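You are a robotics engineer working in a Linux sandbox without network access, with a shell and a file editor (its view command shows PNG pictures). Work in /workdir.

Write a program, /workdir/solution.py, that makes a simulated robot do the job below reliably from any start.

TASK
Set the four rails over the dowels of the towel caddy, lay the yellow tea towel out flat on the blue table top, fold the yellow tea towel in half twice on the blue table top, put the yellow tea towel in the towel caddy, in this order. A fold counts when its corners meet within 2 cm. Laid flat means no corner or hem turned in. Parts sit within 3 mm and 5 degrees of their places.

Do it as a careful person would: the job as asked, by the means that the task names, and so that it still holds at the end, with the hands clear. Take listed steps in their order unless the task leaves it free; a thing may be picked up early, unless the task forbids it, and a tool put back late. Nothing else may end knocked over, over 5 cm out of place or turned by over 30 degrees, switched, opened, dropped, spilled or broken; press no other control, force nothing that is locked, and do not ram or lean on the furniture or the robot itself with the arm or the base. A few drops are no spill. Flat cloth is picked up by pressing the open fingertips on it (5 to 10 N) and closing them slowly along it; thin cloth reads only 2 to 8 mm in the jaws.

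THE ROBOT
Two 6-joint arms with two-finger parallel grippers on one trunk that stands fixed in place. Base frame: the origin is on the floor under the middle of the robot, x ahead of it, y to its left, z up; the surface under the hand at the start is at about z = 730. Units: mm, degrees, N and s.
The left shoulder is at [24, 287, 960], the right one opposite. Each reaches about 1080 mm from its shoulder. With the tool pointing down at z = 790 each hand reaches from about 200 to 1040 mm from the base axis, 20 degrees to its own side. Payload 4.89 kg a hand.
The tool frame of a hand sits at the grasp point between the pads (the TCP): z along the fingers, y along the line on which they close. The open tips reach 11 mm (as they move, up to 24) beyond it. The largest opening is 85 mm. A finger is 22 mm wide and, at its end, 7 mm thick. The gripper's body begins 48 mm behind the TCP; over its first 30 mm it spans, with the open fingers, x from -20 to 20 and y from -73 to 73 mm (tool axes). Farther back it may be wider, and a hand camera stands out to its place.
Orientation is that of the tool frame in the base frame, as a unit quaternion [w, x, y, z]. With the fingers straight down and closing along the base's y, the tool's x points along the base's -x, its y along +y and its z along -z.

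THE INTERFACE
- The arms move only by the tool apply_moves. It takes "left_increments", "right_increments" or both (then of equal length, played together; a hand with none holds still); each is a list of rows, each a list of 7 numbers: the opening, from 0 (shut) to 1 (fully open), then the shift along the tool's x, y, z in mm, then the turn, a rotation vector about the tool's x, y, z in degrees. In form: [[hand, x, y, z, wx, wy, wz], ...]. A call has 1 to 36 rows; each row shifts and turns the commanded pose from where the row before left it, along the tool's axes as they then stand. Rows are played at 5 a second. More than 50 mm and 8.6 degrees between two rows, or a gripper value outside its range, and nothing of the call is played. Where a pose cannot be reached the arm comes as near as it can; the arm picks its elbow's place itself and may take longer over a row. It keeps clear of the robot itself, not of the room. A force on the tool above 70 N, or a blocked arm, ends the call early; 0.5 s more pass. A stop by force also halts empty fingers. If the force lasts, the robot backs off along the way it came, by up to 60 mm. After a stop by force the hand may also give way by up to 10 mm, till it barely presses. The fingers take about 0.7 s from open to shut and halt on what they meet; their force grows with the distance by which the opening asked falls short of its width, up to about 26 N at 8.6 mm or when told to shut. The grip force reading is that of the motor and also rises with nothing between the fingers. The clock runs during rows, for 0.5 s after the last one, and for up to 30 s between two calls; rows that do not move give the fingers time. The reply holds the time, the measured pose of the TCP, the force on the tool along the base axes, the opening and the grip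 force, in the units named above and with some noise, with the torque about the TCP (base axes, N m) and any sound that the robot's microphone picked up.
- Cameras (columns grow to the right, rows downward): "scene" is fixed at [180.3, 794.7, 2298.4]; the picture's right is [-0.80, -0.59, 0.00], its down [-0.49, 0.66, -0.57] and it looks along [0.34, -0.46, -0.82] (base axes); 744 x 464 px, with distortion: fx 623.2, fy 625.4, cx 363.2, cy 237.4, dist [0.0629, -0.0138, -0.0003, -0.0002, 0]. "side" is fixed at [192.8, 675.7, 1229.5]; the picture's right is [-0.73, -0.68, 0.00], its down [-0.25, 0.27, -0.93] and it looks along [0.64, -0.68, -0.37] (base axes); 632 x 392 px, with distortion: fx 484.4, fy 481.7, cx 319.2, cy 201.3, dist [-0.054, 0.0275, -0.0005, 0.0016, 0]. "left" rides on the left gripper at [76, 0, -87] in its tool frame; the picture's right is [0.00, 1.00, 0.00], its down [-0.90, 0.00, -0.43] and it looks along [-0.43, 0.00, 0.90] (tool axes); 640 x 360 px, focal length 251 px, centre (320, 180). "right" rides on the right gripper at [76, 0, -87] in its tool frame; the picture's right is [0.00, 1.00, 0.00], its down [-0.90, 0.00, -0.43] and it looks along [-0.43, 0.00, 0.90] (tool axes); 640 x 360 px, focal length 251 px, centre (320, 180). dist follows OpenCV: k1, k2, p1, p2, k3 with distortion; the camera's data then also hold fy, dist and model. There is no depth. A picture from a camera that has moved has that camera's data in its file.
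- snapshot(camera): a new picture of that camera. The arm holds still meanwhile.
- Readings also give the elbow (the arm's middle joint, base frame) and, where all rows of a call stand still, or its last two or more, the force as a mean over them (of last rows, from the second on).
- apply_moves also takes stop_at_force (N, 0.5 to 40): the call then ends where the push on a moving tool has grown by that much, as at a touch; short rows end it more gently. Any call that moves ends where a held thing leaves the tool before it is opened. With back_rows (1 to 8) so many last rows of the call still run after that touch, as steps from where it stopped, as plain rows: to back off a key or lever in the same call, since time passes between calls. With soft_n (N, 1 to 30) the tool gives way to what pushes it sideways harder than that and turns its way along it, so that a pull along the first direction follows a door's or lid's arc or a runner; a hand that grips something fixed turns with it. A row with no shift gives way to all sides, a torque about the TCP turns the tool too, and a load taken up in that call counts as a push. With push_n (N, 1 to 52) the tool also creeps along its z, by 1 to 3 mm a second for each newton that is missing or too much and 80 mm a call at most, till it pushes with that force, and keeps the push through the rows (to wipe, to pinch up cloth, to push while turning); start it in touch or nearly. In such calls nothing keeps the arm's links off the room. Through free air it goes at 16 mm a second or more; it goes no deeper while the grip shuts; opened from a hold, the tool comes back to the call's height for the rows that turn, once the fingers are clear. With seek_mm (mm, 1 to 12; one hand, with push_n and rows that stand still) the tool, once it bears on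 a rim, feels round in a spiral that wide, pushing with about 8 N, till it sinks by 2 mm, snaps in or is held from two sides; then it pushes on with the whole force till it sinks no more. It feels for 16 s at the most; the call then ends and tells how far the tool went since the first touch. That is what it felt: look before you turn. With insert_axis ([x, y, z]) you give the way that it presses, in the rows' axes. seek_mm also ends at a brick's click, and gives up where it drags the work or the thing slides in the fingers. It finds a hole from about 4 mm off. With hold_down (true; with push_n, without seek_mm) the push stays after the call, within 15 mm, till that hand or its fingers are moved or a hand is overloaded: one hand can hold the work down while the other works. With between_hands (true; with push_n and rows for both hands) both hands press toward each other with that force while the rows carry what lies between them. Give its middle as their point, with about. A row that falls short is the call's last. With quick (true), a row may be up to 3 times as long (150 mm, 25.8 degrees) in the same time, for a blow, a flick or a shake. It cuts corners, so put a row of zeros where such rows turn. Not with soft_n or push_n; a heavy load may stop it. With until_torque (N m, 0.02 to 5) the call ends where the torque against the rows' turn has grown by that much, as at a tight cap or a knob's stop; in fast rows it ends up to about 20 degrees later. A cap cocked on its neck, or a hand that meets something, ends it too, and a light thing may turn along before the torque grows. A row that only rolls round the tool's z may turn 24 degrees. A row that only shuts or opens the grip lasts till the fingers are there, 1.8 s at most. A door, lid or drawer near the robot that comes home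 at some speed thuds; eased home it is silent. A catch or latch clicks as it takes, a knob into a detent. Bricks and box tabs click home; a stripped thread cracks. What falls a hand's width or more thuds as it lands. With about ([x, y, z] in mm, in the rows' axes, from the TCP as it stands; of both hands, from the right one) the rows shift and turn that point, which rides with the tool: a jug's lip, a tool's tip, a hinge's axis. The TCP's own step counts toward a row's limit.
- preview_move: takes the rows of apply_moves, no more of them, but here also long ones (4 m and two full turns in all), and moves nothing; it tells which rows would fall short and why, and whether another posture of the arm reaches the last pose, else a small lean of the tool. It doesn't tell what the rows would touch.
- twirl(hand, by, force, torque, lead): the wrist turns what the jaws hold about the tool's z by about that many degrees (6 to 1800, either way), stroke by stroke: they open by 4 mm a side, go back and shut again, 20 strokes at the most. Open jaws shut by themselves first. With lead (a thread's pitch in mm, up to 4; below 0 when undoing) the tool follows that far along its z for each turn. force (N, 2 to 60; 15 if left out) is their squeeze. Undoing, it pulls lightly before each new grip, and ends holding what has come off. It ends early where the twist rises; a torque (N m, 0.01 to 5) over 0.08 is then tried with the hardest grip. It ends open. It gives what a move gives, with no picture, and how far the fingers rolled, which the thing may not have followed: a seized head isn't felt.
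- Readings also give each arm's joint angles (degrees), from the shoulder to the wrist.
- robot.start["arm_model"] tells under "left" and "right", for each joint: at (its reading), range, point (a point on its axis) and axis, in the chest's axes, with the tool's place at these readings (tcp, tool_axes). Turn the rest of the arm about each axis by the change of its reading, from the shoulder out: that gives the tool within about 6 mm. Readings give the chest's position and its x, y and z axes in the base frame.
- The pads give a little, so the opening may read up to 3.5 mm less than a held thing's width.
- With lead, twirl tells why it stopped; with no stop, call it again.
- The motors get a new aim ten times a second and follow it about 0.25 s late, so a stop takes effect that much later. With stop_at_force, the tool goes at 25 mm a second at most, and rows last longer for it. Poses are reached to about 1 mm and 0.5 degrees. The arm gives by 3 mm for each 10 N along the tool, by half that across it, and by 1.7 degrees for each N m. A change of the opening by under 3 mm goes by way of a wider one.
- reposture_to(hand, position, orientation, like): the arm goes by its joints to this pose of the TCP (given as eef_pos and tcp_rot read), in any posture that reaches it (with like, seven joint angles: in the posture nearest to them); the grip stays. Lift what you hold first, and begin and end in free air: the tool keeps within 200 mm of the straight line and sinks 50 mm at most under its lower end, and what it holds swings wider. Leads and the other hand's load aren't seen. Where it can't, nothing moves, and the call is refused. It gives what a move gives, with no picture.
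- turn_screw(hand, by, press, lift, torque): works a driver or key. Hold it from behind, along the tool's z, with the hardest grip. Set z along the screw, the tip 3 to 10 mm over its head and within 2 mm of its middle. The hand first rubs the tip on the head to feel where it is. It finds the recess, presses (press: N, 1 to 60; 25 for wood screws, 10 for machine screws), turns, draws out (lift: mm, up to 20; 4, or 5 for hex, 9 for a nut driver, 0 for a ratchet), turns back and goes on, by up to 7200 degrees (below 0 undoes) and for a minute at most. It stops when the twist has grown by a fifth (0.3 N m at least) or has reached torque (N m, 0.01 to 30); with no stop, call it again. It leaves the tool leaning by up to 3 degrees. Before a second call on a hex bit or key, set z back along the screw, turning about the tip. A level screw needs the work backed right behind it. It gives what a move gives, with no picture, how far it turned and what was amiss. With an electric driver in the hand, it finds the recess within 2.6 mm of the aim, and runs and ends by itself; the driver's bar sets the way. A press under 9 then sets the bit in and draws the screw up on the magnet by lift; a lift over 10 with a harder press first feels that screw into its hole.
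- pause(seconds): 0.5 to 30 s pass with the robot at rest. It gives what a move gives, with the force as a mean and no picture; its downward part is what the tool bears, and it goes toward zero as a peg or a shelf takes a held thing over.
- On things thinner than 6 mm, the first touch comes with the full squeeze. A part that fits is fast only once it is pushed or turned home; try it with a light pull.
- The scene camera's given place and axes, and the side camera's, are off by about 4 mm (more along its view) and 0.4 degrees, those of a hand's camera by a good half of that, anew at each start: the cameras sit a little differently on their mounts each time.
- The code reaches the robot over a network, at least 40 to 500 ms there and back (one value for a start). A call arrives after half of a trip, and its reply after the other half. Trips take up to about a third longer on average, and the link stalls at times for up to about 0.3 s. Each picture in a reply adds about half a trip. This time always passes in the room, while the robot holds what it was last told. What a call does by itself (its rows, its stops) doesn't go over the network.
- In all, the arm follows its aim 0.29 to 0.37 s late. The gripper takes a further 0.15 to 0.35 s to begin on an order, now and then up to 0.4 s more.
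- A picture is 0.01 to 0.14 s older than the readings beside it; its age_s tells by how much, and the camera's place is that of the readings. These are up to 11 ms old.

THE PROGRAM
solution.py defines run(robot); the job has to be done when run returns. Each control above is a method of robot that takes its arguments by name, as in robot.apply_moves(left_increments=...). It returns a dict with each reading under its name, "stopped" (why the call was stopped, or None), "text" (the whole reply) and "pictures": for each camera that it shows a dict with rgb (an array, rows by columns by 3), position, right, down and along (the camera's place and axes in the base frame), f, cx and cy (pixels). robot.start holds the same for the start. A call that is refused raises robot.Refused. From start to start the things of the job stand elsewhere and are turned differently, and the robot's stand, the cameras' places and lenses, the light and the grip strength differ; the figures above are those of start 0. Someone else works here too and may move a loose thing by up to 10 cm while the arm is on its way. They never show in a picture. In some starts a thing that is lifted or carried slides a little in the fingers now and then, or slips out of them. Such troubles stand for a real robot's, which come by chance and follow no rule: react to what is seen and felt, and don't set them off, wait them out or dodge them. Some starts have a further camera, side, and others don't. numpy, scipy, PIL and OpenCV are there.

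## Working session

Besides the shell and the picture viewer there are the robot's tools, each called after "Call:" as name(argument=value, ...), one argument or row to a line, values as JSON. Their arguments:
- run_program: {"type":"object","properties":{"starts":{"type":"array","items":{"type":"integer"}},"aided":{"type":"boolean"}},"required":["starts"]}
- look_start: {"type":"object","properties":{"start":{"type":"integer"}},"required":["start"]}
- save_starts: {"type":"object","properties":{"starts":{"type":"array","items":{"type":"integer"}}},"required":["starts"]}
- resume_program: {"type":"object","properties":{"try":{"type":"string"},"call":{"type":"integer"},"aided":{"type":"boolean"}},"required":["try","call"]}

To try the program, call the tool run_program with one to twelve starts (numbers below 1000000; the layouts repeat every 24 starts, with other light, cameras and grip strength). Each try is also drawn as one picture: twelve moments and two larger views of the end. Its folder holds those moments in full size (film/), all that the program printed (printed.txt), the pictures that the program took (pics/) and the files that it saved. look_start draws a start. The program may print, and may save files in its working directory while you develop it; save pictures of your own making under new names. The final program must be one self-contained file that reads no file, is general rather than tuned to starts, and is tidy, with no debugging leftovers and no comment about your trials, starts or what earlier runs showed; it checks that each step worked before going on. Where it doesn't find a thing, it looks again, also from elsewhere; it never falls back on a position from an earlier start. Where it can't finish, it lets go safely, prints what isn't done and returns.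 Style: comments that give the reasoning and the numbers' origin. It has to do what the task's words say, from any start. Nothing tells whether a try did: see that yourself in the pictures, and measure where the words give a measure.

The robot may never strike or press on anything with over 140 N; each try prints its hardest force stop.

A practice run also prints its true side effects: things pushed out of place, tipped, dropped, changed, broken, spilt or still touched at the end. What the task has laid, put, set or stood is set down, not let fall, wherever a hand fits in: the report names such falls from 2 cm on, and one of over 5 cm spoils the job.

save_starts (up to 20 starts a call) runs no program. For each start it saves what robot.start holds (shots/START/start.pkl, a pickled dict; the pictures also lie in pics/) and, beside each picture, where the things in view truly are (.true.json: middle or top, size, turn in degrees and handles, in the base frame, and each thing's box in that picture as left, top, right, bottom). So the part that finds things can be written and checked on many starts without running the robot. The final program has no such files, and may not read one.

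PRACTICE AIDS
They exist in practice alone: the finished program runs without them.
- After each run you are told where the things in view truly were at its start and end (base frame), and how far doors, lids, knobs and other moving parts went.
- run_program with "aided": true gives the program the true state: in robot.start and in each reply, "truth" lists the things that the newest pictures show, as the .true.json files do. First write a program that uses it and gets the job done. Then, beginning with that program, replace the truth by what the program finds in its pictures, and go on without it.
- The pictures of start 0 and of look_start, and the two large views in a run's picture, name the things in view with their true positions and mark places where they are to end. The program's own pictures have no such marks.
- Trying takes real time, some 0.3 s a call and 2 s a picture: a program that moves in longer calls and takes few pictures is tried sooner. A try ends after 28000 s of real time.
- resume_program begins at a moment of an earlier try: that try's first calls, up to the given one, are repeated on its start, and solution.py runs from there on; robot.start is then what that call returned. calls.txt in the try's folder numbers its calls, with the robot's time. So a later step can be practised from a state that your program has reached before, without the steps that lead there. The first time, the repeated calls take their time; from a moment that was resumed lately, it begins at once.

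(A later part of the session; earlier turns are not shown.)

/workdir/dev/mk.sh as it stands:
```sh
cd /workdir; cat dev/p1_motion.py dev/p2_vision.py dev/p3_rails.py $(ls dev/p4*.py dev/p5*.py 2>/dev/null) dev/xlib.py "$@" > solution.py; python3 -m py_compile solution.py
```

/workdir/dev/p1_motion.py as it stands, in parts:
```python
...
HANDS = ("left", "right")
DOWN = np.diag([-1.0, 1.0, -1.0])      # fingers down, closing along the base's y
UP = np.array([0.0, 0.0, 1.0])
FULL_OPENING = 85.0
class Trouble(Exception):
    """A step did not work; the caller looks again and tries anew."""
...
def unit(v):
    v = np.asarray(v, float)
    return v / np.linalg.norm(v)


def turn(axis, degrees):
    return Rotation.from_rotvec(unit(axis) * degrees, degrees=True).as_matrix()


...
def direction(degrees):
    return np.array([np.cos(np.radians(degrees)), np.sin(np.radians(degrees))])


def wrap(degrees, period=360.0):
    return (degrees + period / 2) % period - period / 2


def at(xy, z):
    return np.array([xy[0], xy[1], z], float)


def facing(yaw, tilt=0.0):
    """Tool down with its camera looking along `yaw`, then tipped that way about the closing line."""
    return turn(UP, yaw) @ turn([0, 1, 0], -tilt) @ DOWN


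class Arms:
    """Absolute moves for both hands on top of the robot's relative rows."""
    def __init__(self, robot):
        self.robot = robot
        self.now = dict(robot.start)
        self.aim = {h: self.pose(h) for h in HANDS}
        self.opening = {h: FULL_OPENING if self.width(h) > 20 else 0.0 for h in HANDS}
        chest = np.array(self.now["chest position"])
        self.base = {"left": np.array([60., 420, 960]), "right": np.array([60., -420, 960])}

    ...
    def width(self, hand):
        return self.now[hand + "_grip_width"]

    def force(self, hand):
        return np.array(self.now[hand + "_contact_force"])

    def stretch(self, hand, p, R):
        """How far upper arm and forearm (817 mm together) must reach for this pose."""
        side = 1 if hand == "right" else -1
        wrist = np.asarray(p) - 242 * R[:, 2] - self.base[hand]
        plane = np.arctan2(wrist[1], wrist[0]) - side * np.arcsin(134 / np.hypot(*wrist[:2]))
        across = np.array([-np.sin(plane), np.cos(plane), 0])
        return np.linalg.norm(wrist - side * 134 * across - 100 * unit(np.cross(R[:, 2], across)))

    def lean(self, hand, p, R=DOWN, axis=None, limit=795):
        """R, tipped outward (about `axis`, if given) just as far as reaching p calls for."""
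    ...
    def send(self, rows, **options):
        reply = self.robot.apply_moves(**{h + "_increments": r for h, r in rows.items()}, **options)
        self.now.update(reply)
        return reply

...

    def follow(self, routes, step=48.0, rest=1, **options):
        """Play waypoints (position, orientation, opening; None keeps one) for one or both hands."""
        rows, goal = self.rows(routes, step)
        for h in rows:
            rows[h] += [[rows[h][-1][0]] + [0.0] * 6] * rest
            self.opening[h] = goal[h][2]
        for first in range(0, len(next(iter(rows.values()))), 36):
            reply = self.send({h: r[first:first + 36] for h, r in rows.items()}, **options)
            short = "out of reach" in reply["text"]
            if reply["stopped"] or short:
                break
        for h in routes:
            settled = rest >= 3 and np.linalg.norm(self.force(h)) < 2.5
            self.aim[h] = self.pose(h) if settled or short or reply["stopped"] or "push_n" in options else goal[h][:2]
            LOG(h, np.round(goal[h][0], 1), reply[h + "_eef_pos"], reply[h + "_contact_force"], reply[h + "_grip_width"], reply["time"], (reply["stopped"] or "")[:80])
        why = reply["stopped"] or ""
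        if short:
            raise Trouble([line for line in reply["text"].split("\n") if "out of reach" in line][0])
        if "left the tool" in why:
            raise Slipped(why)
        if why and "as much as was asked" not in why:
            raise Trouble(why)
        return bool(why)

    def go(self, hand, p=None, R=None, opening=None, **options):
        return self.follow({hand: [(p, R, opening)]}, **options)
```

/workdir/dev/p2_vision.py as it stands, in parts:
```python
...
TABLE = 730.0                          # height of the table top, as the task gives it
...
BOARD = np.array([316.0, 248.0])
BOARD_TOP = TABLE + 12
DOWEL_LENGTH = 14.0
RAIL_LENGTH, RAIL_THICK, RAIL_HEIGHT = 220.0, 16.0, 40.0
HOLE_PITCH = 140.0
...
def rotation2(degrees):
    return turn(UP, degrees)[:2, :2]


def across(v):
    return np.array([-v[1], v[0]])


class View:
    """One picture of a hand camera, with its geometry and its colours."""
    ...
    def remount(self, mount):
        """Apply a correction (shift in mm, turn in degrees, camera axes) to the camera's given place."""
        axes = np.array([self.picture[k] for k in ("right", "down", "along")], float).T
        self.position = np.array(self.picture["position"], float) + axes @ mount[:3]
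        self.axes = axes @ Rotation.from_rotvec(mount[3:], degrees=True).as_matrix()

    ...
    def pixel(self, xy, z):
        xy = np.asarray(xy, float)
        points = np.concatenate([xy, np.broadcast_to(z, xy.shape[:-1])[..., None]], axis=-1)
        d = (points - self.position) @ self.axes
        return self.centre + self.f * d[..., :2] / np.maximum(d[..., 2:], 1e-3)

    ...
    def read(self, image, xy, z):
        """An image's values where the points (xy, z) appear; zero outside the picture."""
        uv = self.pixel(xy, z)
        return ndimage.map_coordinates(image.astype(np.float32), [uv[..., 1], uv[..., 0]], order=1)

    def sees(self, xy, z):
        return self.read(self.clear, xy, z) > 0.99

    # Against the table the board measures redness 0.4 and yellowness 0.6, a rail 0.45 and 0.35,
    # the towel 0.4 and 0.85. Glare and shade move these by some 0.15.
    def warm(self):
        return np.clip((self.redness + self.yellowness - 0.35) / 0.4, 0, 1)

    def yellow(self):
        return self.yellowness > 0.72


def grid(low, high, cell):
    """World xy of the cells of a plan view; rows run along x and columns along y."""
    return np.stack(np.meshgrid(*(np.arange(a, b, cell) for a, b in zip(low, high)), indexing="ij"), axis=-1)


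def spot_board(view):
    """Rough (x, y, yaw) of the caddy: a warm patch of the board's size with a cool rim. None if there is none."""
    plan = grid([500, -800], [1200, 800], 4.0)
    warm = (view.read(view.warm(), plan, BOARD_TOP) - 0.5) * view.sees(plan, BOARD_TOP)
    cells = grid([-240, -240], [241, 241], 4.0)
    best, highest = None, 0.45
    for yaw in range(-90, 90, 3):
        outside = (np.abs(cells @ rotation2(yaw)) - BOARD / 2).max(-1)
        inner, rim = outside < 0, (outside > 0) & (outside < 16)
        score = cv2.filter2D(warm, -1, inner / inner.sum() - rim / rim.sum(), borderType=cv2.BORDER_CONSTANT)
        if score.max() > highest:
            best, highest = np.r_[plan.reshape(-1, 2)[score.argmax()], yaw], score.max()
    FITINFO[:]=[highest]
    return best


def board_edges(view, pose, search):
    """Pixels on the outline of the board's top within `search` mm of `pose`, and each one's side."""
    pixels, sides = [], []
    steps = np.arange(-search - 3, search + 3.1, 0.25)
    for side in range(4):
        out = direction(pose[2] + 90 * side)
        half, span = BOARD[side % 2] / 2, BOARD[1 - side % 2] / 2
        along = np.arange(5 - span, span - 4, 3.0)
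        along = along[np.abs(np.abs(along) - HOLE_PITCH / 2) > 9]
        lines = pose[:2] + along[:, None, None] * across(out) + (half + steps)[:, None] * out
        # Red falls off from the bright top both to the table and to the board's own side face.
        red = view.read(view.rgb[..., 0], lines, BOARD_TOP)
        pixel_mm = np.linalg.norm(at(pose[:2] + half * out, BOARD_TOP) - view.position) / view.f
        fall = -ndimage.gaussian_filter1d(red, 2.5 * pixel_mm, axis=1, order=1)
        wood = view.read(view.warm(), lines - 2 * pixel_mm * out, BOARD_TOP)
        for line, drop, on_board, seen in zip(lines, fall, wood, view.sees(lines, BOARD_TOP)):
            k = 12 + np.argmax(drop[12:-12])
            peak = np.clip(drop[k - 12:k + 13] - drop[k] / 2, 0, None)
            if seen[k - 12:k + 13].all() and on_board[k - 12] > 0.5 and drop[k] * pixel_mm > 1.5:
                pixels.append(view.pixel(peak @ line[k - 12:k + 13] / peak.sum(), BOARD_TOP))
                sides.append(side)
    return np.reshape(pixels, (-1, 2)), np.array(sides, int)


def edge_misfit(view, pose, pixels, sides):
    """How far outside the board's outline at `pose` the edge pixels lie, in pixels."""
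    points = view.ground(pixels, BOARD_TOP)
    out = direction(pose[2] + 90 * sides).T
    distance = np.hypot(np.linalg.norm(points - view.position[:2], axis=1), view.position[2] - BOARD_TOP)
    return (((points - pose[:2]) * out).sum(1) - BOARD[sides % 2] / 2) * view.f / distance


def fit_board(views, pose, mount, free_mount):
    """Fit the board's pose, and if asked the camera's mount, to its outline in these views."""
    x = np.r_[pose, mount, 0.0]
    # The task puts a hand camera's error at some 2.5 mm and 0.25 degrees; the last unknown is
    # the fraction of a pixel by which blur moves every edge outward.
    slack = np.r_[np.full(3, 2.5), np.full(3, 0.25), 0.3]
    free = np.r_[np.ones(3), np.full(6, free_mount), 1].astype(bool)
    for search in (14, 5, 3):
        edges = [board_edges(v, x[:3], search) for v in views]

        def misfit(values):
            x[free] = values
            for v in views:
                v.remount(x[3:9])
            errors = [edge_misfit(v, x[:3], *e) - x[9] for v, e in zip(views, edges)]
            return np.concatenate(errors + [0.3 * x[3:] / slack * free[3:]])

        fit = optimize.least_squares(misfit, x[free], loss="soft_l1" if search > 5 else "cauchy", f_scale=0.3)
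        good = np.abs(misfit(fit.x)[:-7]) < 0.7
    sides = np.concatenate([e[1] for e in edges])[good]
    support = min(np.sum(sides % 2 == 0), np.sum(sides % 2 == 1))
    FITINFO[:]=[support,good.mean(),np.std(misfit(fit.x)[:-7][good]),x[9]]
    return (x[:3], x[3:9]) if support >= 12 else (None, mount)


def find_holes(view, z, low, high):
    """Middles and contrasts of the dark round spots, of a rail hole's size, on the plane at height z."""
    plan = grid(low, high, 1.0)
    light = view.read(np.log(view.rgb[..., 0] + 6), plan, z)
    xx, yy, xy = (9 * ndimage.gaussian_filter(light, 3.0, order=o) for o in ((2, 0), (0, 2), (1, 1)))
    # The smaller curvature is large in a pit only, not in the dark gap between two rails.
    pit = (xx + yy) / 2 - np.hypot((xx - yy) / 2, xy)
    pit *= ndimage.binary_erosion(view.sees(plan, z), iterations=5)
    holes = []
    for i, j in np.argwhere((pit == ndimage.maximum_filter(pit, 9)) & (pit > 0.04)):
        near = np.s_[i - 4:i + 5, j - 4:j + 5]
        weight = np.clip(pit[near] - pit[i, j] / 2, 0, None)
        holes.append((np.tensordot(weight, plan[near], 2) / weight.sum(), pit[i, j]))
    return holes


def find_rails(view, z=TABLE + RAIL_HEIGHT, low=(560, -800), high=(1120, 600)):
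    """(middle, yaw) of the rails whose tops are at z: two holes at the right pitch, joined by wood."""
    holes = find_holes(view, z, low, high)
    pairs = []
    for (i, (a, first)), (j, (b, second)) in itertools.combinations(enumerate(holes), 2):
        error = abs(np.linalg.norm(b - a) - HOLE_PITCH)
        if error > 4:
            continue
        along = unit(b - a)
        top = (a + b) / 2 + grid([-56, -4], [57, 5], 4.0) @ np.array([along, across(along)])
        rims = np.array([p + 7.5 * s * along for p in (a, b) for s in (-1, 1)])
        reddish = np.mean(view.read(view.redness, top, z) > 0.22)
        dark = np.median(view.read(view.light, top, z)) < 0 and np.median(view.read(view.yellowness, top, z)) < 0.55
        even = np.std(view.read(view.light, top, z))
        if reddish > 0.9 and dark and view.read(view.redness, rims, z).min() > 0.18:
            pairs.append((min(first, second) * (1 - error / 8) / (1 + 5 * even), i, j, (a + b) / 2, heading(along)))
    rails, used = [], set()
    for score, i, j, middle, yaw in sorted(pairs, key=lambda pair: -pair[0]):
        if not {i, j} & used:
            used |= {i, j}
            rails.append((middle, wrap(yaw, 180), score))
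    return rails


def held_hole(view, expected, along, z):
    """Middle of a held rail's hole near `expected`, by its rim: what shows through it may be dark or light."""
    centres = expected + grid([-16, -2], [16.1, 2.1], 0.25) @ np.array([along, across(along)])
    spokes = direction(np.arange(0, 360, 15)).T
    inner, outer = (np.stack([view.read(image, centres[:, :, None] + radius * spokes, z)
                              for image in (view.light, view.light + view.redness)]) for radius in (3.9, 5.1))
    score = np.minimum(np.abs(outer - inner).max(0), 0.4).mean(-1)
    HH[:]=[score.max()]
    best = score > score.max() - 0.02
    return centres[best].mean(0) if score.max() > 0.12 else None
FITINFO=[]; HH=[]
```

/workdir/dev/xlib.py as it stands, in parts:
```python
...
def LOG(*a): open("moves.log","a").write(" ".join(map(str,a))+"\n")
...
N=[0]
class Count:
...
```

```bash
cd /workdir && python3 - <<'E'
s=open('dev/p1_motion.py').read()
s=s.replace('''            settled = rest >= 3 and np.linalg.norm(self.force(h)) < 2.5
            self.aim[h] = self.pose(h) if settled or short or reply["stopped"] or "push_n" in options else goal[h][:2]
''','''            self.aim[h] = self.pose(h) if short or reply["stopped"] or "push_n" in options else goal[h][:2]
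''')
s=s.replace('''        chest = np.array(self.now["chest position"])
''','')
s=s.replace('step=48.0, rest=1,','step=48.0, rest=0,')
s+='''
    def trim(self, hand, p, R, within=0.35):
        """The arm lands up to 3 mm off its aim; nudge it until the readings agree."""
        for _ in range(4):
            self.aim[hand] = q, Q = self.pose(hand)
            if np.linalg.norm((q - p)[:2]) < within and Rotation.from_matrix(Q.T @ R).magnitude() * 70 < within:
                return
            self.go(hand, p, R)

    def rise(self, hand, z, **options):
        p = self.aim[hand][0]
        self.go(hand, at(p, max(p[2], z)), **options)

    def press(self, hand, force, rows=3, **options):
        """Push straight down with this force. Ending early is the normal outcome of a seek."""
        down = [float(v) for v in self.pose(hand)[1].T @ -UP]
        still = [[self.opening[hand] / FULL_OPENING] + [0.0] * 6] * rows
        reply = self.send({hand: still}, push_n=force, insert_axis=down, **options)
        self.aim[hand] = self.pose(hand)
        LOG(hand, "press", force, options, reply[hand + "_eef_pos"], reply[hand + "_contact_force"], reply["time"], (reply["stopped"] or "")[:80])
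'''
open('dev/p1_motion.py','w').write(s)

s=open('dev/p2_vision.py').read()
s=s.replace('''    # Against the table the board measures''','''    def hide_rail(self, middle, yaw, top):
        """Take what a rail covers out of the usable part of the picture."""
        corners = middle + np.array([[1, 1], [1, -1], [-1, -1], [-1, 1]]) * [RAIL_LENGTH / 2, RAIL_THICK / 2] @ rotation2(-yaw)
        outline = np.vstack([self.pixel(corners, top), self.pixel(corners, top - RAIL_HEIGHT)])
        cv2.fillConvexPoly(self.clear, cv2.convexHull(np.clip(outline, -9999, 9999).round().astype(np.int32)), 0.0)

    # Against the table the board measures''')
s=s.replace('''    def yellow(self):''','''    def brown(self):
        return self.redness - 0.5 * self.yellowness - 0.3 * np.maximum(self.light, -0.8)

    def yellow(self):''')
a=s.index('def spot_board'); b=s.index('def board_edges')
s=s[:a]+'''def spot_patch(view, image, size, z, low=(560, -800), high=(960, 600), cell=4.0):
    """(x, y, yaw) and contrast of the rectangle of this size that stands out most from its rim."""
    reach = cell * np.ceil((np.linalg.norm(size) / 2 + 16) / cell)
    plan = grid(np.array(low) - reach, np.array(high) + reach, cell)
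    seen = view.sees(plan, z).astype(np.float32)
    values = view.read(image, plan, z) * seen
    allowed = ((plan >= low) & (plan <= high)).all(-1)
    cells = grid([-reach] * 2, [reach + 1] * 2, cell)
    best, highest = np.zeros(3), -np.inf
    for yaw in np.arange(-90, 90, cell * 0.75):
        outside = (np.abs(cells @ rotation2(yaw)) - np.array(size) / 2).max(-1)
        means = []
        for part in (outside < 0, (outside > 0) & (outside < 16)):
            total, share = (cv2.filter2D(a, -1, part / part.sum()) for a in (values, seen))
            means.append(total / np.maximum(share, 0.75 if not means else 0.4))
        score = np.where(allowed, means[0] - means[1], -np.inf)
        if score.max() > highest:
            best, highest = np.r_[plan.reshape(-1, 2)[score.argmax()], yaw], score.max()
    return best, highest


'''+s[b:]
s=s.replace('''            if seen[k - 12:k + 13].all() and on_board''','''            if seen[k - 12:k + 13].all() and seen[len(seen) // 2] and on_board''')
s=s.replace('''        along = np.arange(5 - span, span - 4, 3.0)''','''        along = np.arange(4 - span, span - 3, 2.0)''')
a=s.index('def fit_board'); b=s.index('def find_holes')
s=s[:a]+'''def fit_board(views, pose, mount, free_mount=False, searches=(14, 5, 3)):
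    """Fit the board's pose, and if asked the camera's mount, to its outline in these views.

    Also returns how many edge points agree with the result, and their share of all.
    """
    x = np.r_[pose, mount, -0.2]
    prior = np.r_[pose, np.zeros(6), -0.2]
    # The task puts a hand camera's error at some 2.5 mm and 0.25 degrees; the last unknown is
    # the fraction of a pixel by which blur moves every edge.
    slack = np.r_[3, 3, 1, np.full(3, 2.5), np.full(3, 0.25), 0.2]
    free = np.r_[np.ones(3), np.full(7, free_mount)].astype(bool)
    for search in searches:
        edges = [board_edges(v, x[:3], search) for v in views]

        def misfit(values):
            x[free] = values
            for v in views:
                v.remount(x[3:9])
            errors = [edge_misfit(v, x[:3], *e) - x[9] for v, e in zip(views, edges)]
            return np.concatenate([0.3 * (x - prior) / slack * free] + errors)

        fit = optimize.least_squares(misfit, x[free], loss="soft_l1" if search > 5 else "cauchy", f_scale=0.3)
        good = np.abs(misfit(fit.x)[len(x):]) < 0.7
    return x[:3], x[3:9], good.sum(), good.sum() / max(len(good), 1)


'''+s[b:]
s=s.replace("    FITINFO[:]=[highest]\n","")
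s=s.replace('''def find_rails(view, z=TABLE + RAIL_HEIGHT, low=(560, -800), high=(1120, 600)):
    """(middle, yaw) of the rails whose tops are at z: two holes at the right pitch, joined by wood."""''','''Rail = collections.namedtuple("Rail", "middle yaw top")


def find_rails(view, z, low, high):
    """The upright rails whose tops are at z: two holes at the right pitch, joined by dark wood."""''')
s=s.replace('''        if not {i, j} & used:
            used |= {i, j}
            rails.append((middle, wrap(yaw, 180), score))''','''        if score > 0.045 and not {i, j} & used:
            used |= {i, j}
            rails.append(Rail(middle, wrap(yaw, 180), z))''')
s=s.replace('''    HH[:]=[score.max()]
''','').replace('score.max() > 0.12','score.max() > 0.2')
s=s.replace('FITINFO=[]; HH=[]\n','''

def held_top(view, middle, along, z):
    """Height of a held rail's top, expected near z, from how wide it looks below the camera."""
    steps = np.arange(5, 11.5, 0.1)
    spine = middle + np.r_[-84:-77, -62:-36][:, None, None] * along
    half = []
    for side in (-1, 1):
        lines = spine + side * steps[:, None] * across(along)
        colours = np.stack([view.read(np.log(view.rgb[..., k] + 8), lines, z) for k in range(3)], axis=-1)
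        change = np.linalg.norm(ndimage.gaussian_filter1d(colours, 3, axis=1, order=1), axis=-1)
        half.append(steps[change.argmax(1)])
    return view.position[2] - (view.position[2] - z) * RAIL_THICK / np.median(half[0] + half[1])
''')
open('dev/p2_vision.py','w').write(s)
s=open('dev/p1_motion.py').read()
s='import collections\n'+s
open('dev/p1_motion.py','w').write(s)
E
cat > dev/p3_rails.py <<'E'


# ---------------------------------------------------------------- looking around

def slot(caddy, side):
    """A rail's place on a side of the board (0 far, 1 left, 2 near, 3 right)."""
    middle = caddy[:2] + direction(caddy[2] + 90 * side) * (BOARD[side % 2] - RAIL_THICK) / 2
    return Rail(middle, caddy[2] + (0 if side % 2 else 90), BOARD_TOP + RAIL_HEIGHT)


class Station:
    """The arms together with what has been learnt about their cameras and about the caddy."""

    def __init__(self, robot):
        self.robot = robot
        self.arms = Arms(robot)
        self.mount = {h: np.zeros(6) for h in HANDS}
        self.table_colour = {h: None for h in HANDS}
        self.caddy = None              # x, y, yaw of the board
        self.railed = set()            # the sides that have their rail

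    def view(self, hand):
        reply = self.robot.snapshot(camera=hand)
        self.arms.now.update(reply)
        view = View(reply["pictures"][hand], self.mount[hand], self.table_colour[hand], self.arms.width(hand))
        self.table_colour[hand] = view.table_colour
        return view

    def look(self, hand, xy, height, yaw=0.0):
        """A view from `height` over the table, with xy in the middle of the part that the fingers leave free."""
        # The camera sits 76 behind and 87 above the TCP; that middle is 0.2 heights ahead of it.
        p = at(xy + direction(yaw) * (76 - 0.2 * height), TABLE + height - 87)
        self.arms.go(hand, p, self.arms.lean(hand, p, facing(yaw)), FULL_OPENING, rest=1)
        return self.view(hand)

    def park(self, hand):
        self.arms.rise(hand, TABLE + 200)
        self.arms.go(hand, [560, 430 if hand == "left" else -430, TABLE + 330], DOWN)

    def fit_caddy(self, view, hand, guess, searches):
        bare = copy.copy(view)
        bare.clear = view.clear.copy()
        for side in self.railed:
            bare.hide_rail(*slot(guess, side))
        pose, _, count, share = fit_board([bare], guess, self.mount[hand], searches=searches)
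        NOTE("fit", pose.round(2), count, round(share, 2), searches)
        return pose if count >= 30 and share > 0.7 else None

    def find_caddy(self, hand="right"):
        """Check that the caddy is where it was; if it is not, search the table for it."""
        known = [] if self.caddy is None else [(self.caddy[:2], 450)]
        for xy, height in known + [((790, -150), 520), ((790, 50), 580), ((830, -350), 580)]:
            view = self.look(hand, np.array(xy), height)
            rough, contrast = spot_patch(view, view.warm(), BOARD, BOARD_TOP)
            NOTE("spot", rough, round(contrast, 2))
            if known and np.linalg.norm(rough[:2] - self.caddy[:2]) < 20:
                pose = self.fit_caddy(view, hand, self.caddy, (3,))
                if pose is not None:
                    # One picture is less exact than the calibration, so only a clear shift counts.
                    self.caddy = pose if np.abs(pose - self.caddy).max() > 2 else self.caddy
                    return view
            pose = self.fit_caddy(view, hand, rough, (14, 5, 3)) if contrast > 0.45 else None
            if pose is not None:
                self.caddy = pose
                return view
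        raise Trouble("the towel caddy is not to be seen")

    def calibrate(self, hand, looks):
        """Correct a camera's mount: the bare board must come out the same from every side and height."""
        views = [self.look(hand, self.caddy[:2] + offset, height, yaw) for offset, height, yaw in looks]
        pose, mount, count, share = fit_board(views, self.caddy, self.mount[hand], free_mount=True)
        NOTE("CAL", hand, pose.round(2), mount.round(2), count, round(share, 2))
        if count < 200 or share < 0.85:
            raise Trouble("the caddy's outline does not agree between the views")
        self.caddy, self.mount[hand] = pose, mount


# ---------------------------------------------------------------- the rails

RAIL_OPENING = 28.0                    # leaves 6 mm a side and still fits between rails 16 mm apart
RAIL_CLEAR = BOARD_TOP + 2 * RAIL_HEIGHT + 10      # a carried rail's top, to pass 10 mm over the set ones


class Rails:
    """Sets the four rails with the right hand, which has both the rails and the caddy in reach."""

    def __init__(self, station):
        self.station, self.arms = station, station.arms

    def run(self):
        station = self.station
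        for _ in range(14):
            side = next(s for s in (0, 2, 1, 3) if s not in station.railed)
            try:
                rail = self.next_rail()
                if rail is not None:
                    self.set_rail(rail, side)
            except Trouble as trouble:
                print("rails:", trouble)
                self.free_hands()
            if len(station.railed) == 4:
                return
        raise Trouble("only %d of the four rails are set" % len(station.railed))

    def on_board(self, xy, margin=0.0):
        caddy = self.station.caddy
        return (np.abs((xy - caddy[:2]) @ rotation2(caddy[2])) < BOARD / 2 + margin).all()

    def loose_rails(self, view):
        """The rails that stand on the table or on the board, other than those that are set."""
        caddy = self.station.caddy
        rails = [r for r in find_rails(view, TABLE + RAIL_HEIGHT, (560, -820), (1040, caddy[1] + 300))
                 if r.middle[0] < 960 and not self.on_board(r.middle, 12)]
        for r in find_rails(view, BOARD_TOP + RAIL_HEIGHT, caddy[:2] - 200, caddy[:2] + 200):
            if self.on_board(r.middle) and all(np.linalg.norm(r.middle - slot(caddy, s).middle) > 15 for s in self.station.railed):
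                rails.append(r)
        return rails

    def next_rail(self):
        """A standing rail, measured from close above. A fallen one is stood up first, giving None."""
        station = self.station
        views = [station.find_caddy()]
        x, y = station.caddy[:2]
        for xy in (None, (x - 40, y - 260), (x + 90, y - 380), (x - 60, y - 420), (x, y)):
            if xy is not None:
                views.append(station.look("right", np.array(xy), 420))
            for rough in sorted(self.loose_rails(views[-1]), key=lambda r: abs(r.middle[1] - y))[:3]:
                close = self.loose_rails(station.look("right", rough.middle, 310, rough.yaw))
                close = [r for r in close if np.linalg.norm(r.middle - rough.middle) < 15]
                if close:
                    return close[0]
        self.stand_up(self.fallen_rail(views))

    def tilt_for(self, *rails):
        """The least tipping of the hand along the rail that brings all these places within reach."""
        return next((t for t in range(0, 30, 5)
                     if all(self.arms.stretch("right", at(r.middle, r.top), facing(r.yaw, t)) <= 800 for r in rails)), 30)

    def pick(self, rail, tilt):
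        """Grip a standing rail by its middle; returns the height of the TCP over the rail's top."""
        arms, R = self.arms, facing(rail.yaw, tilt)
        along = direction(rail.yaw)
        arms.follow({"right": [(at(rail.middle, rail.top + 70), R, RAIL_OPENING), (at(rail.middle, rail.top + 32),)]})
        arms.trim("right", at(rail.middle, rail.top + 32), R, within=1.0)
        if held_hole(self.station.view("right"), rail.middle - along * HOLE_PITCH / 2, along, rail.top) is None:
            raise Trouble("the rail is no longer where it was seen")
        # The pads then cover two thirds of the rail's height; a tipped hand stays higher for its camera's sake.
        if arms.go("right", at(rail.middle, rail.top - 4 + tilt / 4), step=8, stop_at_force=6):
            raise Trouble("the fingers met something beside the rail")
        arms.go("right", opening=0)
        if abs(arms.width("right") - RAIL_THICK) > 3:
            raise Trouble("the fingers did not close on a rail")
        return arms.pose("right")[0][2] - rail.top

    def in_hand(self, over):
        """Where the held rail's middle and top are, from the TCP; it may have slid since it was gripped."""
        view = self.station.view("right")
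        p, R = self.arms.pose("right")
        along = unit(-R[:2, 0])
        top = held_top(view, p[:2], along, p[2] - over)
        NOTE("slide", round(top - (p[2] - over), 1))
        top = top if abs(top - (p[2] - over)) > 1.5 else p[2] - over
        hole = held_hole(view, p[:2] - along * HOLE_PITCH / 2, along, top)
        if hole is None:
            raise Trouble("the rail has slid too far in the fingers")
        return along * ((hole - p[:2]) @ along + HOLE_PITCH / 2), p[2] - top

    def set_rail(self, rail, side):
        arms, place = self.arms, slot(self.station.caddy, side)
        tilt = self.tilt_for(rail, place)
        over = self.pick(rail, tilt)
        R = facing(place.yaw, tilt)
        # The rail turns over the middle of the board, away from the leaflet and the table's edge.
        arms.follow({"right": [(at(rail.middle, RAIL_CLEAR + over),),
                               (at(self.station.caddy, RAIL_CLEAR + over), R),
                               (at(place.middle, RAIL_CLEAR + over),)]}, step=24)
        for seek in (4, 7):
            offset, over = self.in_hand(over)
            xy, seat = place.middle - offset, place.top + over
            arms.go("right", at(xy, seat + DOWEL_LENGTH + 6), R, step=12)
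            arms.trim("right", at(xy, seat + DOWEL_LENGTH + 6), R)
            arms.go("right", at(xy, seat - 3), step=4, stop_at_force=4)
            NOTE("side", side, "tilt", tilt, "off", offset.round(1), "contact", (arms.pose("right")[0] - at(xy, seat)).round(1))
            if arms.pose("right")[0][2] > seat + 4:
                arms.press("right", 15, seek_mm=seek)
                NOTE("  seek", (arms.pose("right")[0] - at(xy, seat)).round(1))
            if abs(arms.pose("right")[0][2] - seat) < 5 and arms.width("right") > 10:
                break
            arms.rise("right", RAIL_CLEAR + over, step=12)
        else:
            raise Trouble("the rail did not find its dowels")
        arms.press("right", 20, rows=5)
        arms.go("right", arms.aim["right"][0] + 3 * UP, opening=RAIL_OPENING)
        arms.rise("right", place.top + 70)
        self.check_seat(place)
        self.station.railed.add(side)

    def check_seat(self, place):
        inward = unit(self.station.caddy[:2] - place.middle)
        for shift, height in ((25, 330), (80, 400)):
            view = self.station.look("right", place.middle + shift * inward, height, place.yaw)
            for r in find_rails(view, place.top, place.middle - 130, place.middle + 130):
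                NOTE("  seat", (r.middle - place.middle).round(1), round(wrap(r.yaw - place.yaw, 180), 1))
                if np.linalg.norm(r.middle - place.middle) < 5 and abs(wrap(r.yaw - place.yaw, 180)) < 3:
                    return
        raise Trouble("the rail is not seen in its place")

    def stand_on_board(self, hand, xy):
        """Stand an upright, held rail on the board: flat, free and far from the table's edges."""
        arms = self.arms
        arms.rise(hand, RAIL_CLEAR + 10, step=24)
        arms.go(hand, at(xy, RAIL_CLEAR + 10), self.upright(hand), step=24)
        arms.go(hand, at(xy, BOARD_TOP + 22), step=6, stop_at_force=4)
        arms.go(hand, opening=RAIL_OPENING)
        arms.rise(hand, RAIL_CLEAR + 40)

    def upright(self, hand):
        """The hand turned to lie along the board, with its closing line level and its tipping kept."""
        return facing(self.station.caddy[2], np.degrees(np.arcsin(-self.arms.aim[hand][1][2, 0])))

    def free_hands(self):
        """After trouble: set down what is still held, and get clear."""
        for hand in HANDS:
            if self.arms.opening[hand] == 0 and self.arms.width(hand) > 10:
                self.stand_on_board(hand, self.station.caddy[:2] + [-25, 45 if hand == "left" else 0])
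            self.arms.rise(hand, RAIL_CLEAR + 60)
        self.station.park("left")

    def fallen_rail(self, views):
        """(x, y, yaw) of the brown bar that is none of the set rails."""
        station = self.station

        def bar(view, low, high, cell):
            for side in station.railed:
                view.hide_rail(*slot(station.caddy, side))
            return spot_patch(view, view.brown(), (RAIL_LENGTH, RAIL_HEIGHT), TABLE + RAIL_THICK, low, high, cell)

        for rough, _ in sorted((bar(v, (600, -760), (950, station.caddy[1] + 200), 4.0) for v in views), key=lambda b: -b[1])[:3]:
            view = station.look("right", rough[:2], 380, rough[2])
            pose, contrast = bar(view, rough[:2] - 30, rough[:2] + 30, 2.0)
            NOTE("fallen", rough, pose, round(contrast, 2))
            if contrast > 0.15:
                return pose
        raise Trouble("no loose rail is to be seen")

    def stand_up(self, pose):
        """A rail on its side needs a quarter roll: each hand gives half of it, leaning toward the other."""
        arms, caddy = self.arms, self.station.caddy
        grip = pose[:2] + 45 * direction(pose[2])
        arms.follow({"right": [(at(grip, TABLE + 120), facing(pose[2]), 56), (at(grip, TABLE + 85),)]})
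        arms.go("right", at(grip, TABLE + 10), step=6, stop_at_force=4)
        arms.go("right", arms.aim["right"][0] + 6 * UP)
        arms.go("right", opening=0)
        if abs(arms.width("right") - RAIL_THICK) < 4:
            return self.stand_on_board("right", caddy[:2] + 45 * direction(caddy[2]))
        if abs(arms.width("right") - RAIL_HEIGHT) > 5:
            arms.go("right", opening=56)
            raise Trouble("the fallen rail was not caught")
        middle = at(caddy[:2] + [-20, 45], RAIL_CLEAR + 5)
        ahead = np.array([1.0, 0.0, 0.0])
        giving, taking = turn(ahead, 45) @ DOWN, turn(ahead, -45) @ DOWN
        # The rail's middle lies 18 mm beyond the giving TCP; the other hand grips 4 mm below its upper face.
        give = middle + 45 * ahead - 18 * giving[:, 2]
        take = middle - 40 * ahead - 16 * taking[:, 2]
        arms.rise("right", RAIL_CLEAR + 20, step=24)
        arms.follow({"right": [(at(give, RAIL_CLEAR + 20), DOWN), (give, giving)]}, step=24)
        arms.follow({"left": [(take - 160 * taking[:, 2], taking, 40), (take - 45 * taking[:, 2],)]})
        arms.trim("right", give, giving, within=1.0)
        arms.trim("left", take - 45 * taking[:, 2], taking, within=1.0)
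        arms.go("left", take, step=8, stop_at_force=6)
        arms.go("left", opening=0)
        if abs(arms.width("left") - RAIL_THICK) > 4:
            arms.follow({"left": [(None, None, 40), (take - 160 * taking[:, 2],)]})
            raise Trouble("the left hand missed the rail")
        arms.follow({"right": [(None, None, 60), (give - 120 * giving[:, 2],)]})
        self.station.park("right")
        self.stand_on_board("left", take[:2] * [1, 0] + [0, middle[1]])
        self.station.park("left")
E
sed -i 's/^import collections/import collections\nimport copy/' dev/p1_motion.py
cat >> dev/xlib.py <<'E'
np.set_printoptions(suppress=True,linewidth=200)
def NOTE(*a): open("notes.log","a").write("[%d] "%N[0]+" ".join(map(str,a))+"\n")
E
cat > dev/ex15.py <<'E'
def run(robot):
    st=Station(Count(robot)); a=st.arms; H='right'
    st.park('left'); st.find_caddy()
    st.calibrate(H,[((0,0),450,0),((0,0),370,-90),((-70,0),230,0),((0,0),370,90),((0,0),420,160),((0,-150),400,0)])
    Rails(st).run()
E
sh dev/mk.sh dev/ex15.py
```

```text
(no output)
```

Call:
run_program(
  starts=[0,1,11,14,3,5],
)

```text
start 0: the program crashed; ended at 61 s after 30 calls; force stops 0; side effects: none; picture: runs/017_start0/film.png
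truly, at the start (base frame, mm): caddy rail middle [716.0, -274.0, 750.0], turned -1.0 degrees; caddy rail middle [779.0, -322.0, 750.0], turned -6.0 degrees; caddy rail middle [769.0, -376.0, 750.0], turned -2.0 degrees; caddy rail middle [830.0, -499.0, 750.0], turned -11.0 degrees; yellow tea towel middle [858.0, 268.0, 754.0], its own corners [[905.0, 352.0, 733.0], [953.0, 243.0, 733.0], [889.0, 237.0, 793.0], [831.0, 342.0, 754.0]], 21% lying open; blue table top top [860.0, 10.0, 730.0], turned -90.0 degrees; towel caddy top [785.0, -125.0, 742.0], turned -90.0 degrees; towel caddy middle [785.0, -125.0, 743.0], turned -90.0 degrees
truly, at the end (base frame, mm): caddy rail middle [917.0, -127.0, 758.0], turned 91.0 degrees; caddy rail middle [779.0, -322.0, 750.0], turned -6.0 degrees; caddy rail middle [769.0, -376.0, 750.0], turned -2.0 degrees; caddy rail middle [830.0, -499.0, 750.0], turned -11.0 degrees; yellow tea towel middle [858.0, 268.0, 754.0], its own corners [[905.0, 352.0, 733.0], [953.0, 243.0, 733.0], [889.0, 237.0, 793.0], [831.0, 342.0, 754.0]], 21% lying open; blue table top top [860.0, 10.0, 730.0], turned -90.0 degrees; towel caddy top [785.0, -125.0, 742.0], turned -90.0 degrees; caddy leaflet middle [1049.0, -196.0, 870.0], turned -89.0 degrees; towel caddy middle [785.0, -125.0, 743.0], turned -90.0 degrees
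rails: the rail has slid too far in the fingers
Traceback (most recent call last):
  File "solution.py", line 497, in run
    self.set_rail(rail, side)
    ~~~~~~~~~~~~~^^^^^^^^^^^^
  File "solution.py", line 578, in set_rail
    offset, over = self.in_hand(over)
                   ~~~~~~~~~~~~^^^^^^
  File "solution.py", line 565, in in_hand
    raise Trouble("the rail has slid too far in the fingers")
<run_path>.Trouble: the rail has slid too far in the fingers

During handling of the above exception, another exception occurred:

Traceback (most recent call last):
  File "solution.py", line 732, in run
    Rails(st).run()
    ~~~~~~~~~~~~~^^
  File "solution.py", line 500, in run
    self.free_hands()
    ~~~~~~~~~~~~~~~^^
  File "solution.py", line 626, in free_hands
    self.arms.rise(hand, RAIL_CLEAR + 60)
    ~~~~~~~~~~~~~~^^^^^^^^^^^^^^^^^^^^^^^
  File "solution.py", line 151, in rise
    self.go(hand, at(p, max(p[2], z)), **options)
    ~~~~~~~^^^^^^^^^^^^^^^^^^^^^^^^^^^^^^^^^^^^^^
  File "solution.py", line 139, in go
    return self.follow({hand: [(p, R, opening)]}, **options)
           ~~~~~~~~~~~^^^^^^^^^^^^^^^^^^^^^^^^^^^^^^^^^^^^^^
  File "solution.py", line 133, in follow
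    raise Slipped(why)
<run_path>.Slipped: stopped in row 1 (right hand): the held thing left the tool; the commanded pose is now the measured one

start 1: the program crashed; ended at 968 s after 446 calls; force stops 0; side effects: none; picture: runs/017_start1/film.png
truly, at the start (base frame, mm): caddy rail middle [797.0, -193.0, 750.0], turned 0.0 degrees; caddy rail middle [757.0, -230.0, 750.0], turned -2.0 degrees; caddy rail middle [775.0, -413.0, 750.0], turned -39.0 degrees; caddy rail middle [794.0, -295.0, 750.0], turned -1.0 degrees; yellow tea towel middle [823.0, 409.0, 753.0], its own corners [[873.0, 494.0, 731.0], [917.0, 377.0, 732.0], [849.0, 350.0, 805.0], [769.0, 504.0, 731.0]], 23% lying open; blue table top top [860.0, 110.0, 730.0], turned -90.0 degrees; towel caddy top [785.0, -25.0, 742.0], turned -90.0 degrees; towel caddy middle [785.0, -25.0, 743.0], turned -90.0 degrees
truly, at the end (base frame, mm): caddy rail middle [780.0, -24.0, 762.0], turned 0.0 degrees; caddy rail middle [655.0, -26.0, 762.0], turned 90.0 degrees; caddy rail middle [775.0, -413.0, 750.0], turned -39.0 degrees; caddy rail middle [794.0, -295.0, 750.0], turned -1.0 degrees; yellow tea towel middle [823.0, 409.0, 753.0], its own corners [[873.0, 494.0, 731.0], [917.0, 377.0, 732.0], [849.0, 350.0, 805.0], [769.0, 504.0, 731.0]], 23% lying open; blue table top top [860.0, 110.0, 730.0], turned -90.0 degrees; towel caddy top [784.0, -25.0, 742.0], turned -90.0 degrees; towel caddy middle [784.0, -25.0, 743.0], turned -90.0 degrees; caddy leaflet middle [1044.0, -80.0, 870.0], turned -90.0 degrees
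rails: stopped in row 7 (right hand): the held thing left the tool; the commanded pose is now the measured one
rails: the rail did not find its dowels
rails: the rail did not find its dowels
rails: the rail did not find its dowels
rails: the rail did not find its dowels
rails: the rail did not find its dowels
rails: the rail did not find its dowels
rails: the rail did not find its dowels
rails: the rail did not find its dowels
rails: the rail did not find its dowels
rails: stopped in row 9 (right hand): the held thing left the tool; the commanded pose is now the measured one
rails: the rail did not find its dowels
Traceback (most recent call last):
  File "solution.py", line 732, in run
    Rails(st).run()
    ~~~~~~~~~~~~~^^
  File "solution.py", line 503, in run
    raise Trouble("only %d of the four rails are set" % len(station.railed))
<run_path>.Trouble: only 2 of the four rails are set

start 11: the program ran to its end; ended at 308 s after 144 calls; force stops 0; side effects: none; picture: runs/017_start11/film.png
truly, at the start (base frame, mm): caddy rail middle [723.0, -421.0, 750.0], turned -7.0 degrees; caddy rail middle [873.0, -634.0, 750.0], turned 171.0 degrees; caddy rail middle [803.0, -486.0, 750.0], turned -1.0 degrees; caddy rail middle [881.0, -564.0, 750.0], turned 8.0 degrees; yellow tea towel middle [815.0, 99.0, 753.0], its own corners [[890.0, 170.0, 731.0], [897.0, 36.0, 732.0], [846.0, 59.0, 768.0], [785.0, 203.0, 731.0]], 25% lying open; blue table top top [860.0, -90.0, 730.0], turned -90.0 degrees; towel caddy top [785.0, -225.0, 742.0], turned -90.0 degrees; tea towel middle [350.0, -968.0, 915.0], its own corners [[192.0, -843.0, 913.0], [193.0, -848.0, 915.0], [200.0, -847.0, 916.0], [205.0, -847.0, 918.0]], 26% lying open
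truly, at the end (base frame, mm): caddy rail middle [785.0, -110.0, 762.0], turned 0.0 degrees; caddy rail middle [873.0, -634.0, 750.0], turned 171.0 degrees; caddy rail middle [634.0, -225.0, 762.0], turned 90.0 degrees; caddy rail middle [782.0, -342.0, 762.0], turned 0.0 degrees; yellow tea towel middle [815.0, 99.0, 753.0], its own corners [[890.0, 170.0, 731.0], [897.0, 36.0, 732.0], [846.0, 59.0, 768.0], [785.0, 203.0, 731.0]], 25% lying open; blue table top top [860.0, -90.0, 730.0], turned -90.0 degrees; towel caddy top [784.0, -226.0, 742.0], turned -90.0 degrees; towel caddy middle [784.0, -226.0, 743.0], turned -90.0 degrees; caddy leaflet middle [1050.0, -267.0, 870.0], turned -89.0 degrees
rails: the rail did not find its dowels

start 14: the program crashed; ended at 248 s after 155 calls; force stops 0; side effects: none; picture: runs/017_start14/film.png
truly, at the start (base frame, mm): caddy rail middle [783.0, -230.0, 750.0], turned -3.0 degrees; caddy rail middle [821.0, -294.0, 750.0], turned 0.0 degrees; caddy rail middle [733.0, -340.0, 750.0], turned 2.0 degrees; caddy rail middle [899.0, -432.0, 750.0], turned 0.0 degrees; yellow tea towel middle [842.0, 313.0, 755.0], its own corners [[890.0, 410.0, 731.0], [937.0, 268.0, 734.0], [863.0, 299.0, 782.0], [744.0, 413.0, 731.0]], 22% lying open; blue table top top [860.0, 60.0, 730.0], turned -90.0 degrees; towel caddy top [785.0, -75.0, 742.0], turned -90.0 degrees; towel caddy middle [785.0, -75.0, 743.0], turned -90.0 degrees
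truly, at the end (base frame, mm): caddy rail middle [934.0, -74.0, 762.0], turned 90.0 degrees; caddy rail middle [821.0, -294.0, 750.0], turned 0.0 degrees; caddy rail middle [733.0, -340.0, 750.0], turned 2.0 degrees; caddy rail middle [899.0, -432.0, 750.0], turned 0.0 degrees; yellow tea towel middle [842.0, 313.0, 755.0], its own corners [[890.0, 410.0, 731.0], [937.0, 268.0, 734.0], [863.0, 299.0, 782.0], [744.0, 413.0, 731.0]], 22% lying open; blue table top top [860.0, 60.0, 730.0], turned -90.0 degrees; towel caddy top [784.0, -75.0, 742.0], turned -90.0 degrees; caddy leaflet middle [1049.0, -117.0, 870.0], turned -89.0 degrees; towel caddy middle [784.0, -75.0, 743.0], turned -90.0 degrees
ached as far as the arm can: row 2 (row 2: joint 3 at its end (1 is at the shoulder); short by 9.0 mm and 3.0 degrees)
rails: right hand out of reach, approached as far as the arm can: row 2 (row 2: joint 3 at its end (1 is at the shoulder); short by 9.0 mm and 3.0 degrees)
rails: right hand out of reach, approached as far as the arm can: row 2 (row 2: joint 3 at its end (1 is at the shoulder); short by 7.0 mm and 3.0 degrees)
rails: right hand out of reach, approached as far as the arm can: row 2 (row 2: joint 3 at its end (1 is at the shoulder); short by 10.0 mm and 4.0 degrees)
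rails: right hand out of reach, approached as far as the arm can: row 2 (row 2: joint 3 at its end (1 is at the shoulder); short by 10.0 mm and 4.0 degrees)
rails: right hand out of reach, approached as far as the arm can: row 2 (row 2: joint 3 at its end (1 is at the shoulder); short by 10.0 mm and 4.0 degrees)
rails: right hand out of reach, approached as far as the arm can: row 2 (row 2: joint 3 at its end (1 is at the shoulder); short by 10.0 mm and 4.0 degrees)
rails: right hand out of reach, approached as far as the arm can: row 2 (row 2: joint 3 at its end (1 is at the shoulder); short by 10.0 mm and 3.0 degrees)
rails: right hand out of reach, approached as far as the arm can: row 2 (row 2: joint 3 at its end (1 is at the shoulder); short by 10.0 mm and 4.0 degrees)
rails: right hand out of reach, approached as far as the arm can: row 2 (row 2: joint 3 at its end (1 is at the shoulder); short by 6.0 mm and 3.0 degrees)
rails: right hand out of reach, approached as far as the arm can: row 2 (row 2: joint 3 at its end (1 is at the shoulder); short by 10.0 mm and 4.0 degrees)
rails: right hand out of reach, approached as far as the arm can: row 2 (row 2: joint 3 at its end (1 is at the shoulder); short by 11.0 mm and 4.0 degrees)
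rails: right hand out of reach, approached as far as the arm can: row 2 (row 2: joint 3 at its end (1 is at the shoulder); short by 10.0 mm and 4.0 degrees)
Traceback (most recent call last):
  File "solution.py", line 732, in run
    Rails(st).run()
    ~~~~~~~~~~~~~^^
  File "solution.py", line 503, in run
    raise Trouble("only %d of the four rails are set" % len(station.railed))
<run_path>.Trouble: only 1 of the four rails are set

start 3: the program crashed; ended at 1063 s after 503 calls; force stops 0; side effects: none; picture: runs/017_start3/film.png
truly, at the start (base frame, mm): caddy rail middle [764.0, -191.0, 750.0], turned 4.0 degrees; caddy rail middle [722.0, -240.0, 750.0], turned 4.0 degrees; caddy rail middle [755.0, -308.0, 750.0], turned 2.0 degrees; caddy rail middle [826.0, -392.0, 750.0], turned 24.0 degrees; yellow tea towel middle [740.0, 403.0, 752.0], its own corners [[803.0, 478.0, 731.0], [820.0, 350.0, 732.0], [771.0, 357.0, 791.0], [727.0, 498.0, 736.0]], 21% lying open; blue table top top [860.0, 110.0, 730.0], turned -90.0 degrees; towel caddy top [785.0, -25.0, 742.0], turned -90.0 degrees; towel caddy middle [785.0, -25.0, 743.0], turned -90.0 degrees
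truly, at the end (base frame, mm): caddy rail middle [936.0, -24.0, 762.0], turned 90.0 degrees; caddy rail middle [658.0, -26.0, 762.0], turned 90.0 degrees; caddy rail middle [755.0, -308.0, 750.0], turned 2.0 degrees; caddy rail middle [782.0, -23.0, 762.0], turned 0.0 degrees; yellow tea towel middle [740.0, 403.0, 752.0], its own corners [[803.0, 478.0, 731.0], [820.0, 350.0, 732.0], [771.0, 357.0, 791.0], [727.0, 498.0, 736.0]], 21% lying open; blue table top top [860.0, 110.0, 730.0], turned -90.0 degrees; towel caddy top [785.0, -25.0, 742.0], turned -90.0 degrees; towel caddy middle [785.0, -25.0, 743.0], turned -90.0 degrees; caddy leaflet middle [1044.0, -80.0, 870.0], turned -90.0 degrees
rails: the rail did not find its dowels
rails: the rail did not find its dowels
rails: the rail did not find its dowels
rails: the rail did not find its dowels
rails: the rail did not find its dowels
rails: the rail did not find its dowels
rails: the rail did not find its dowels
rails: the rail did not find its dowels
rails: the rail did not find its dowels
rails: the rail did not find its dowels
rails: the rail did not find its dowels
rails: the rail did not find its dowels
Traceback (most recent call last):
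  File "solution.py", line 732, in run
    Rails(st).run()
    ~~~~~~~~~~~~~^^
  File "solution.py", line 503, in run
    raise Trouble("only %d of the four rails are set" % len(station.railed))
<run_path>.Trouble: only 2 of the four rails are set

start 5: the program crashed; ended at 517 s after 259 calls; force stops 0; side effects: none; picture: runs/017_start5/film.png
truly, at the start (base frame, mm): caddy rail middle [771.0, -194.0, 750.0], turned -3.0 degrees; caddy rail middle [822.0, -276.0, 750.0], turned -8.0 degrees; caddy rail middle [709.0, -325.0, 750.0], turned -179.0 degrees; caddy rail middle [843.0, -412.0, 750.0], turned 25.0 degrees; yellow tea towel middle [841.0, 341.0, 753.0], its own corners [[927.0, 387.0, 731.0], [903.0, 262.0, 731.0], [837.0, 311.0, 803.0], [865.0, 443.0, 742.0]], 22% lying open; blue table top top [860.0, 110.0, 730.0], turned -90.0 degrees; towel caddy top [785.0, -25.0, 742.0], turned -90.0 degrees; towel caddy middle [785.0, -25.0, 743.0], turned -90.0 degrees
truly, at the end (base frame, mm): caddy rail middle [919.0, -38.0, 762.0], turned 90.0 degrees; caddy rail middle [650.0, -37.0, 762.0], turned 90.0 degrees; caddy rail middle [709.0, -325.0, 750.0], turned -179.0 degrees; caddy rail middle [790.0, -35.0, 762.0], turned 0.0 degrees; yellow tea towel middle [841.0, 341.0, 753.0], its own corners [[927.0, 387.0, 731.0], [903.0, 262.0, 731.0], [837.0, 311.0, 803.0], [865.0, 443.0, 742.0]], 22% lying open; blue table top top [860.0, 110.0, 730.0], turned -90.0 degrees; towel caddy top [769.0, -37.0, 742.0], turned -90.0 degrees; caddy leaflet middle [1044.0, -80.0, 870.0], turned -90.0 degrees; towel caddy middle [769.0, -37.0, 743.0], turned -90.0 degrees
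rails: right hand out of reach, approached as far as the arm can: row 2 (row 2: joint 3 at its end (1 is at the shoulder); short by 5.0 mm and 2.0 degrees)
rails: right hand out of reach, approached as far as the arm can: row 2 (row 2: joint 3 at its end (1 is at the shoulder); short by 5.0 mm and 2.0 degrees)
rails: the rail did not find its dowels
rails: the rail did not find its dowels
rails: the rail did not find its dowels
rails: right hand out of reach, approached as far as the arm can: row 2 (row 2: joint 3 at its end (1 is at the shoulder); short by 10.0 mm and 4.0 degrees)
rails: right hand out of reach, approached as far as the arm can: row 2 (row 2: joint 3 at its end (1 is at the shoulder); short by 10.0 mm and 4.0 degrees)
rails: right hand out of reach, approached as far as the arm can: row 2 (row 2: joint 3 at its end (1 is at the shoulder); short by 15.0 mm and 6.0 degrees)
rails: right hand out of reach, approached as far as the arm can: row 2 (row 2: joint 3 at its end (1 is at the shoulder); short by 10.0 mm and 4.0 degrees)
rails: right hand out of reach, approached as far as the arm can: row 2 (row 2: joint 3 at its end (1 is at the shoulder); short by 12.0 mm and 5.0 degrees)
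rails: right hand out of reach, approached as far as the arm can: row 2 (row 2: joint 3 at its end (1 is at the shoulder); short by 10.0 mm and 4.0 degrees)
rails: right hand out of reach, approached as far as the arm can: row 2 (row 2: joint 3 at its end (1 is at the shoulder); short by 12.0 mm and 5.0 degrees)
Traceback (most recent call last):
  File "solution.py", line 732, in run
    Rails(st).run()
    ~~~~~~~~~~~~~^^
  File "solution.py", line 503, in run
    raise Trouble("only %d of the four rails are set" % len(station.railed))
<run_path>.Trouble: only 2 of the four rails are set
```

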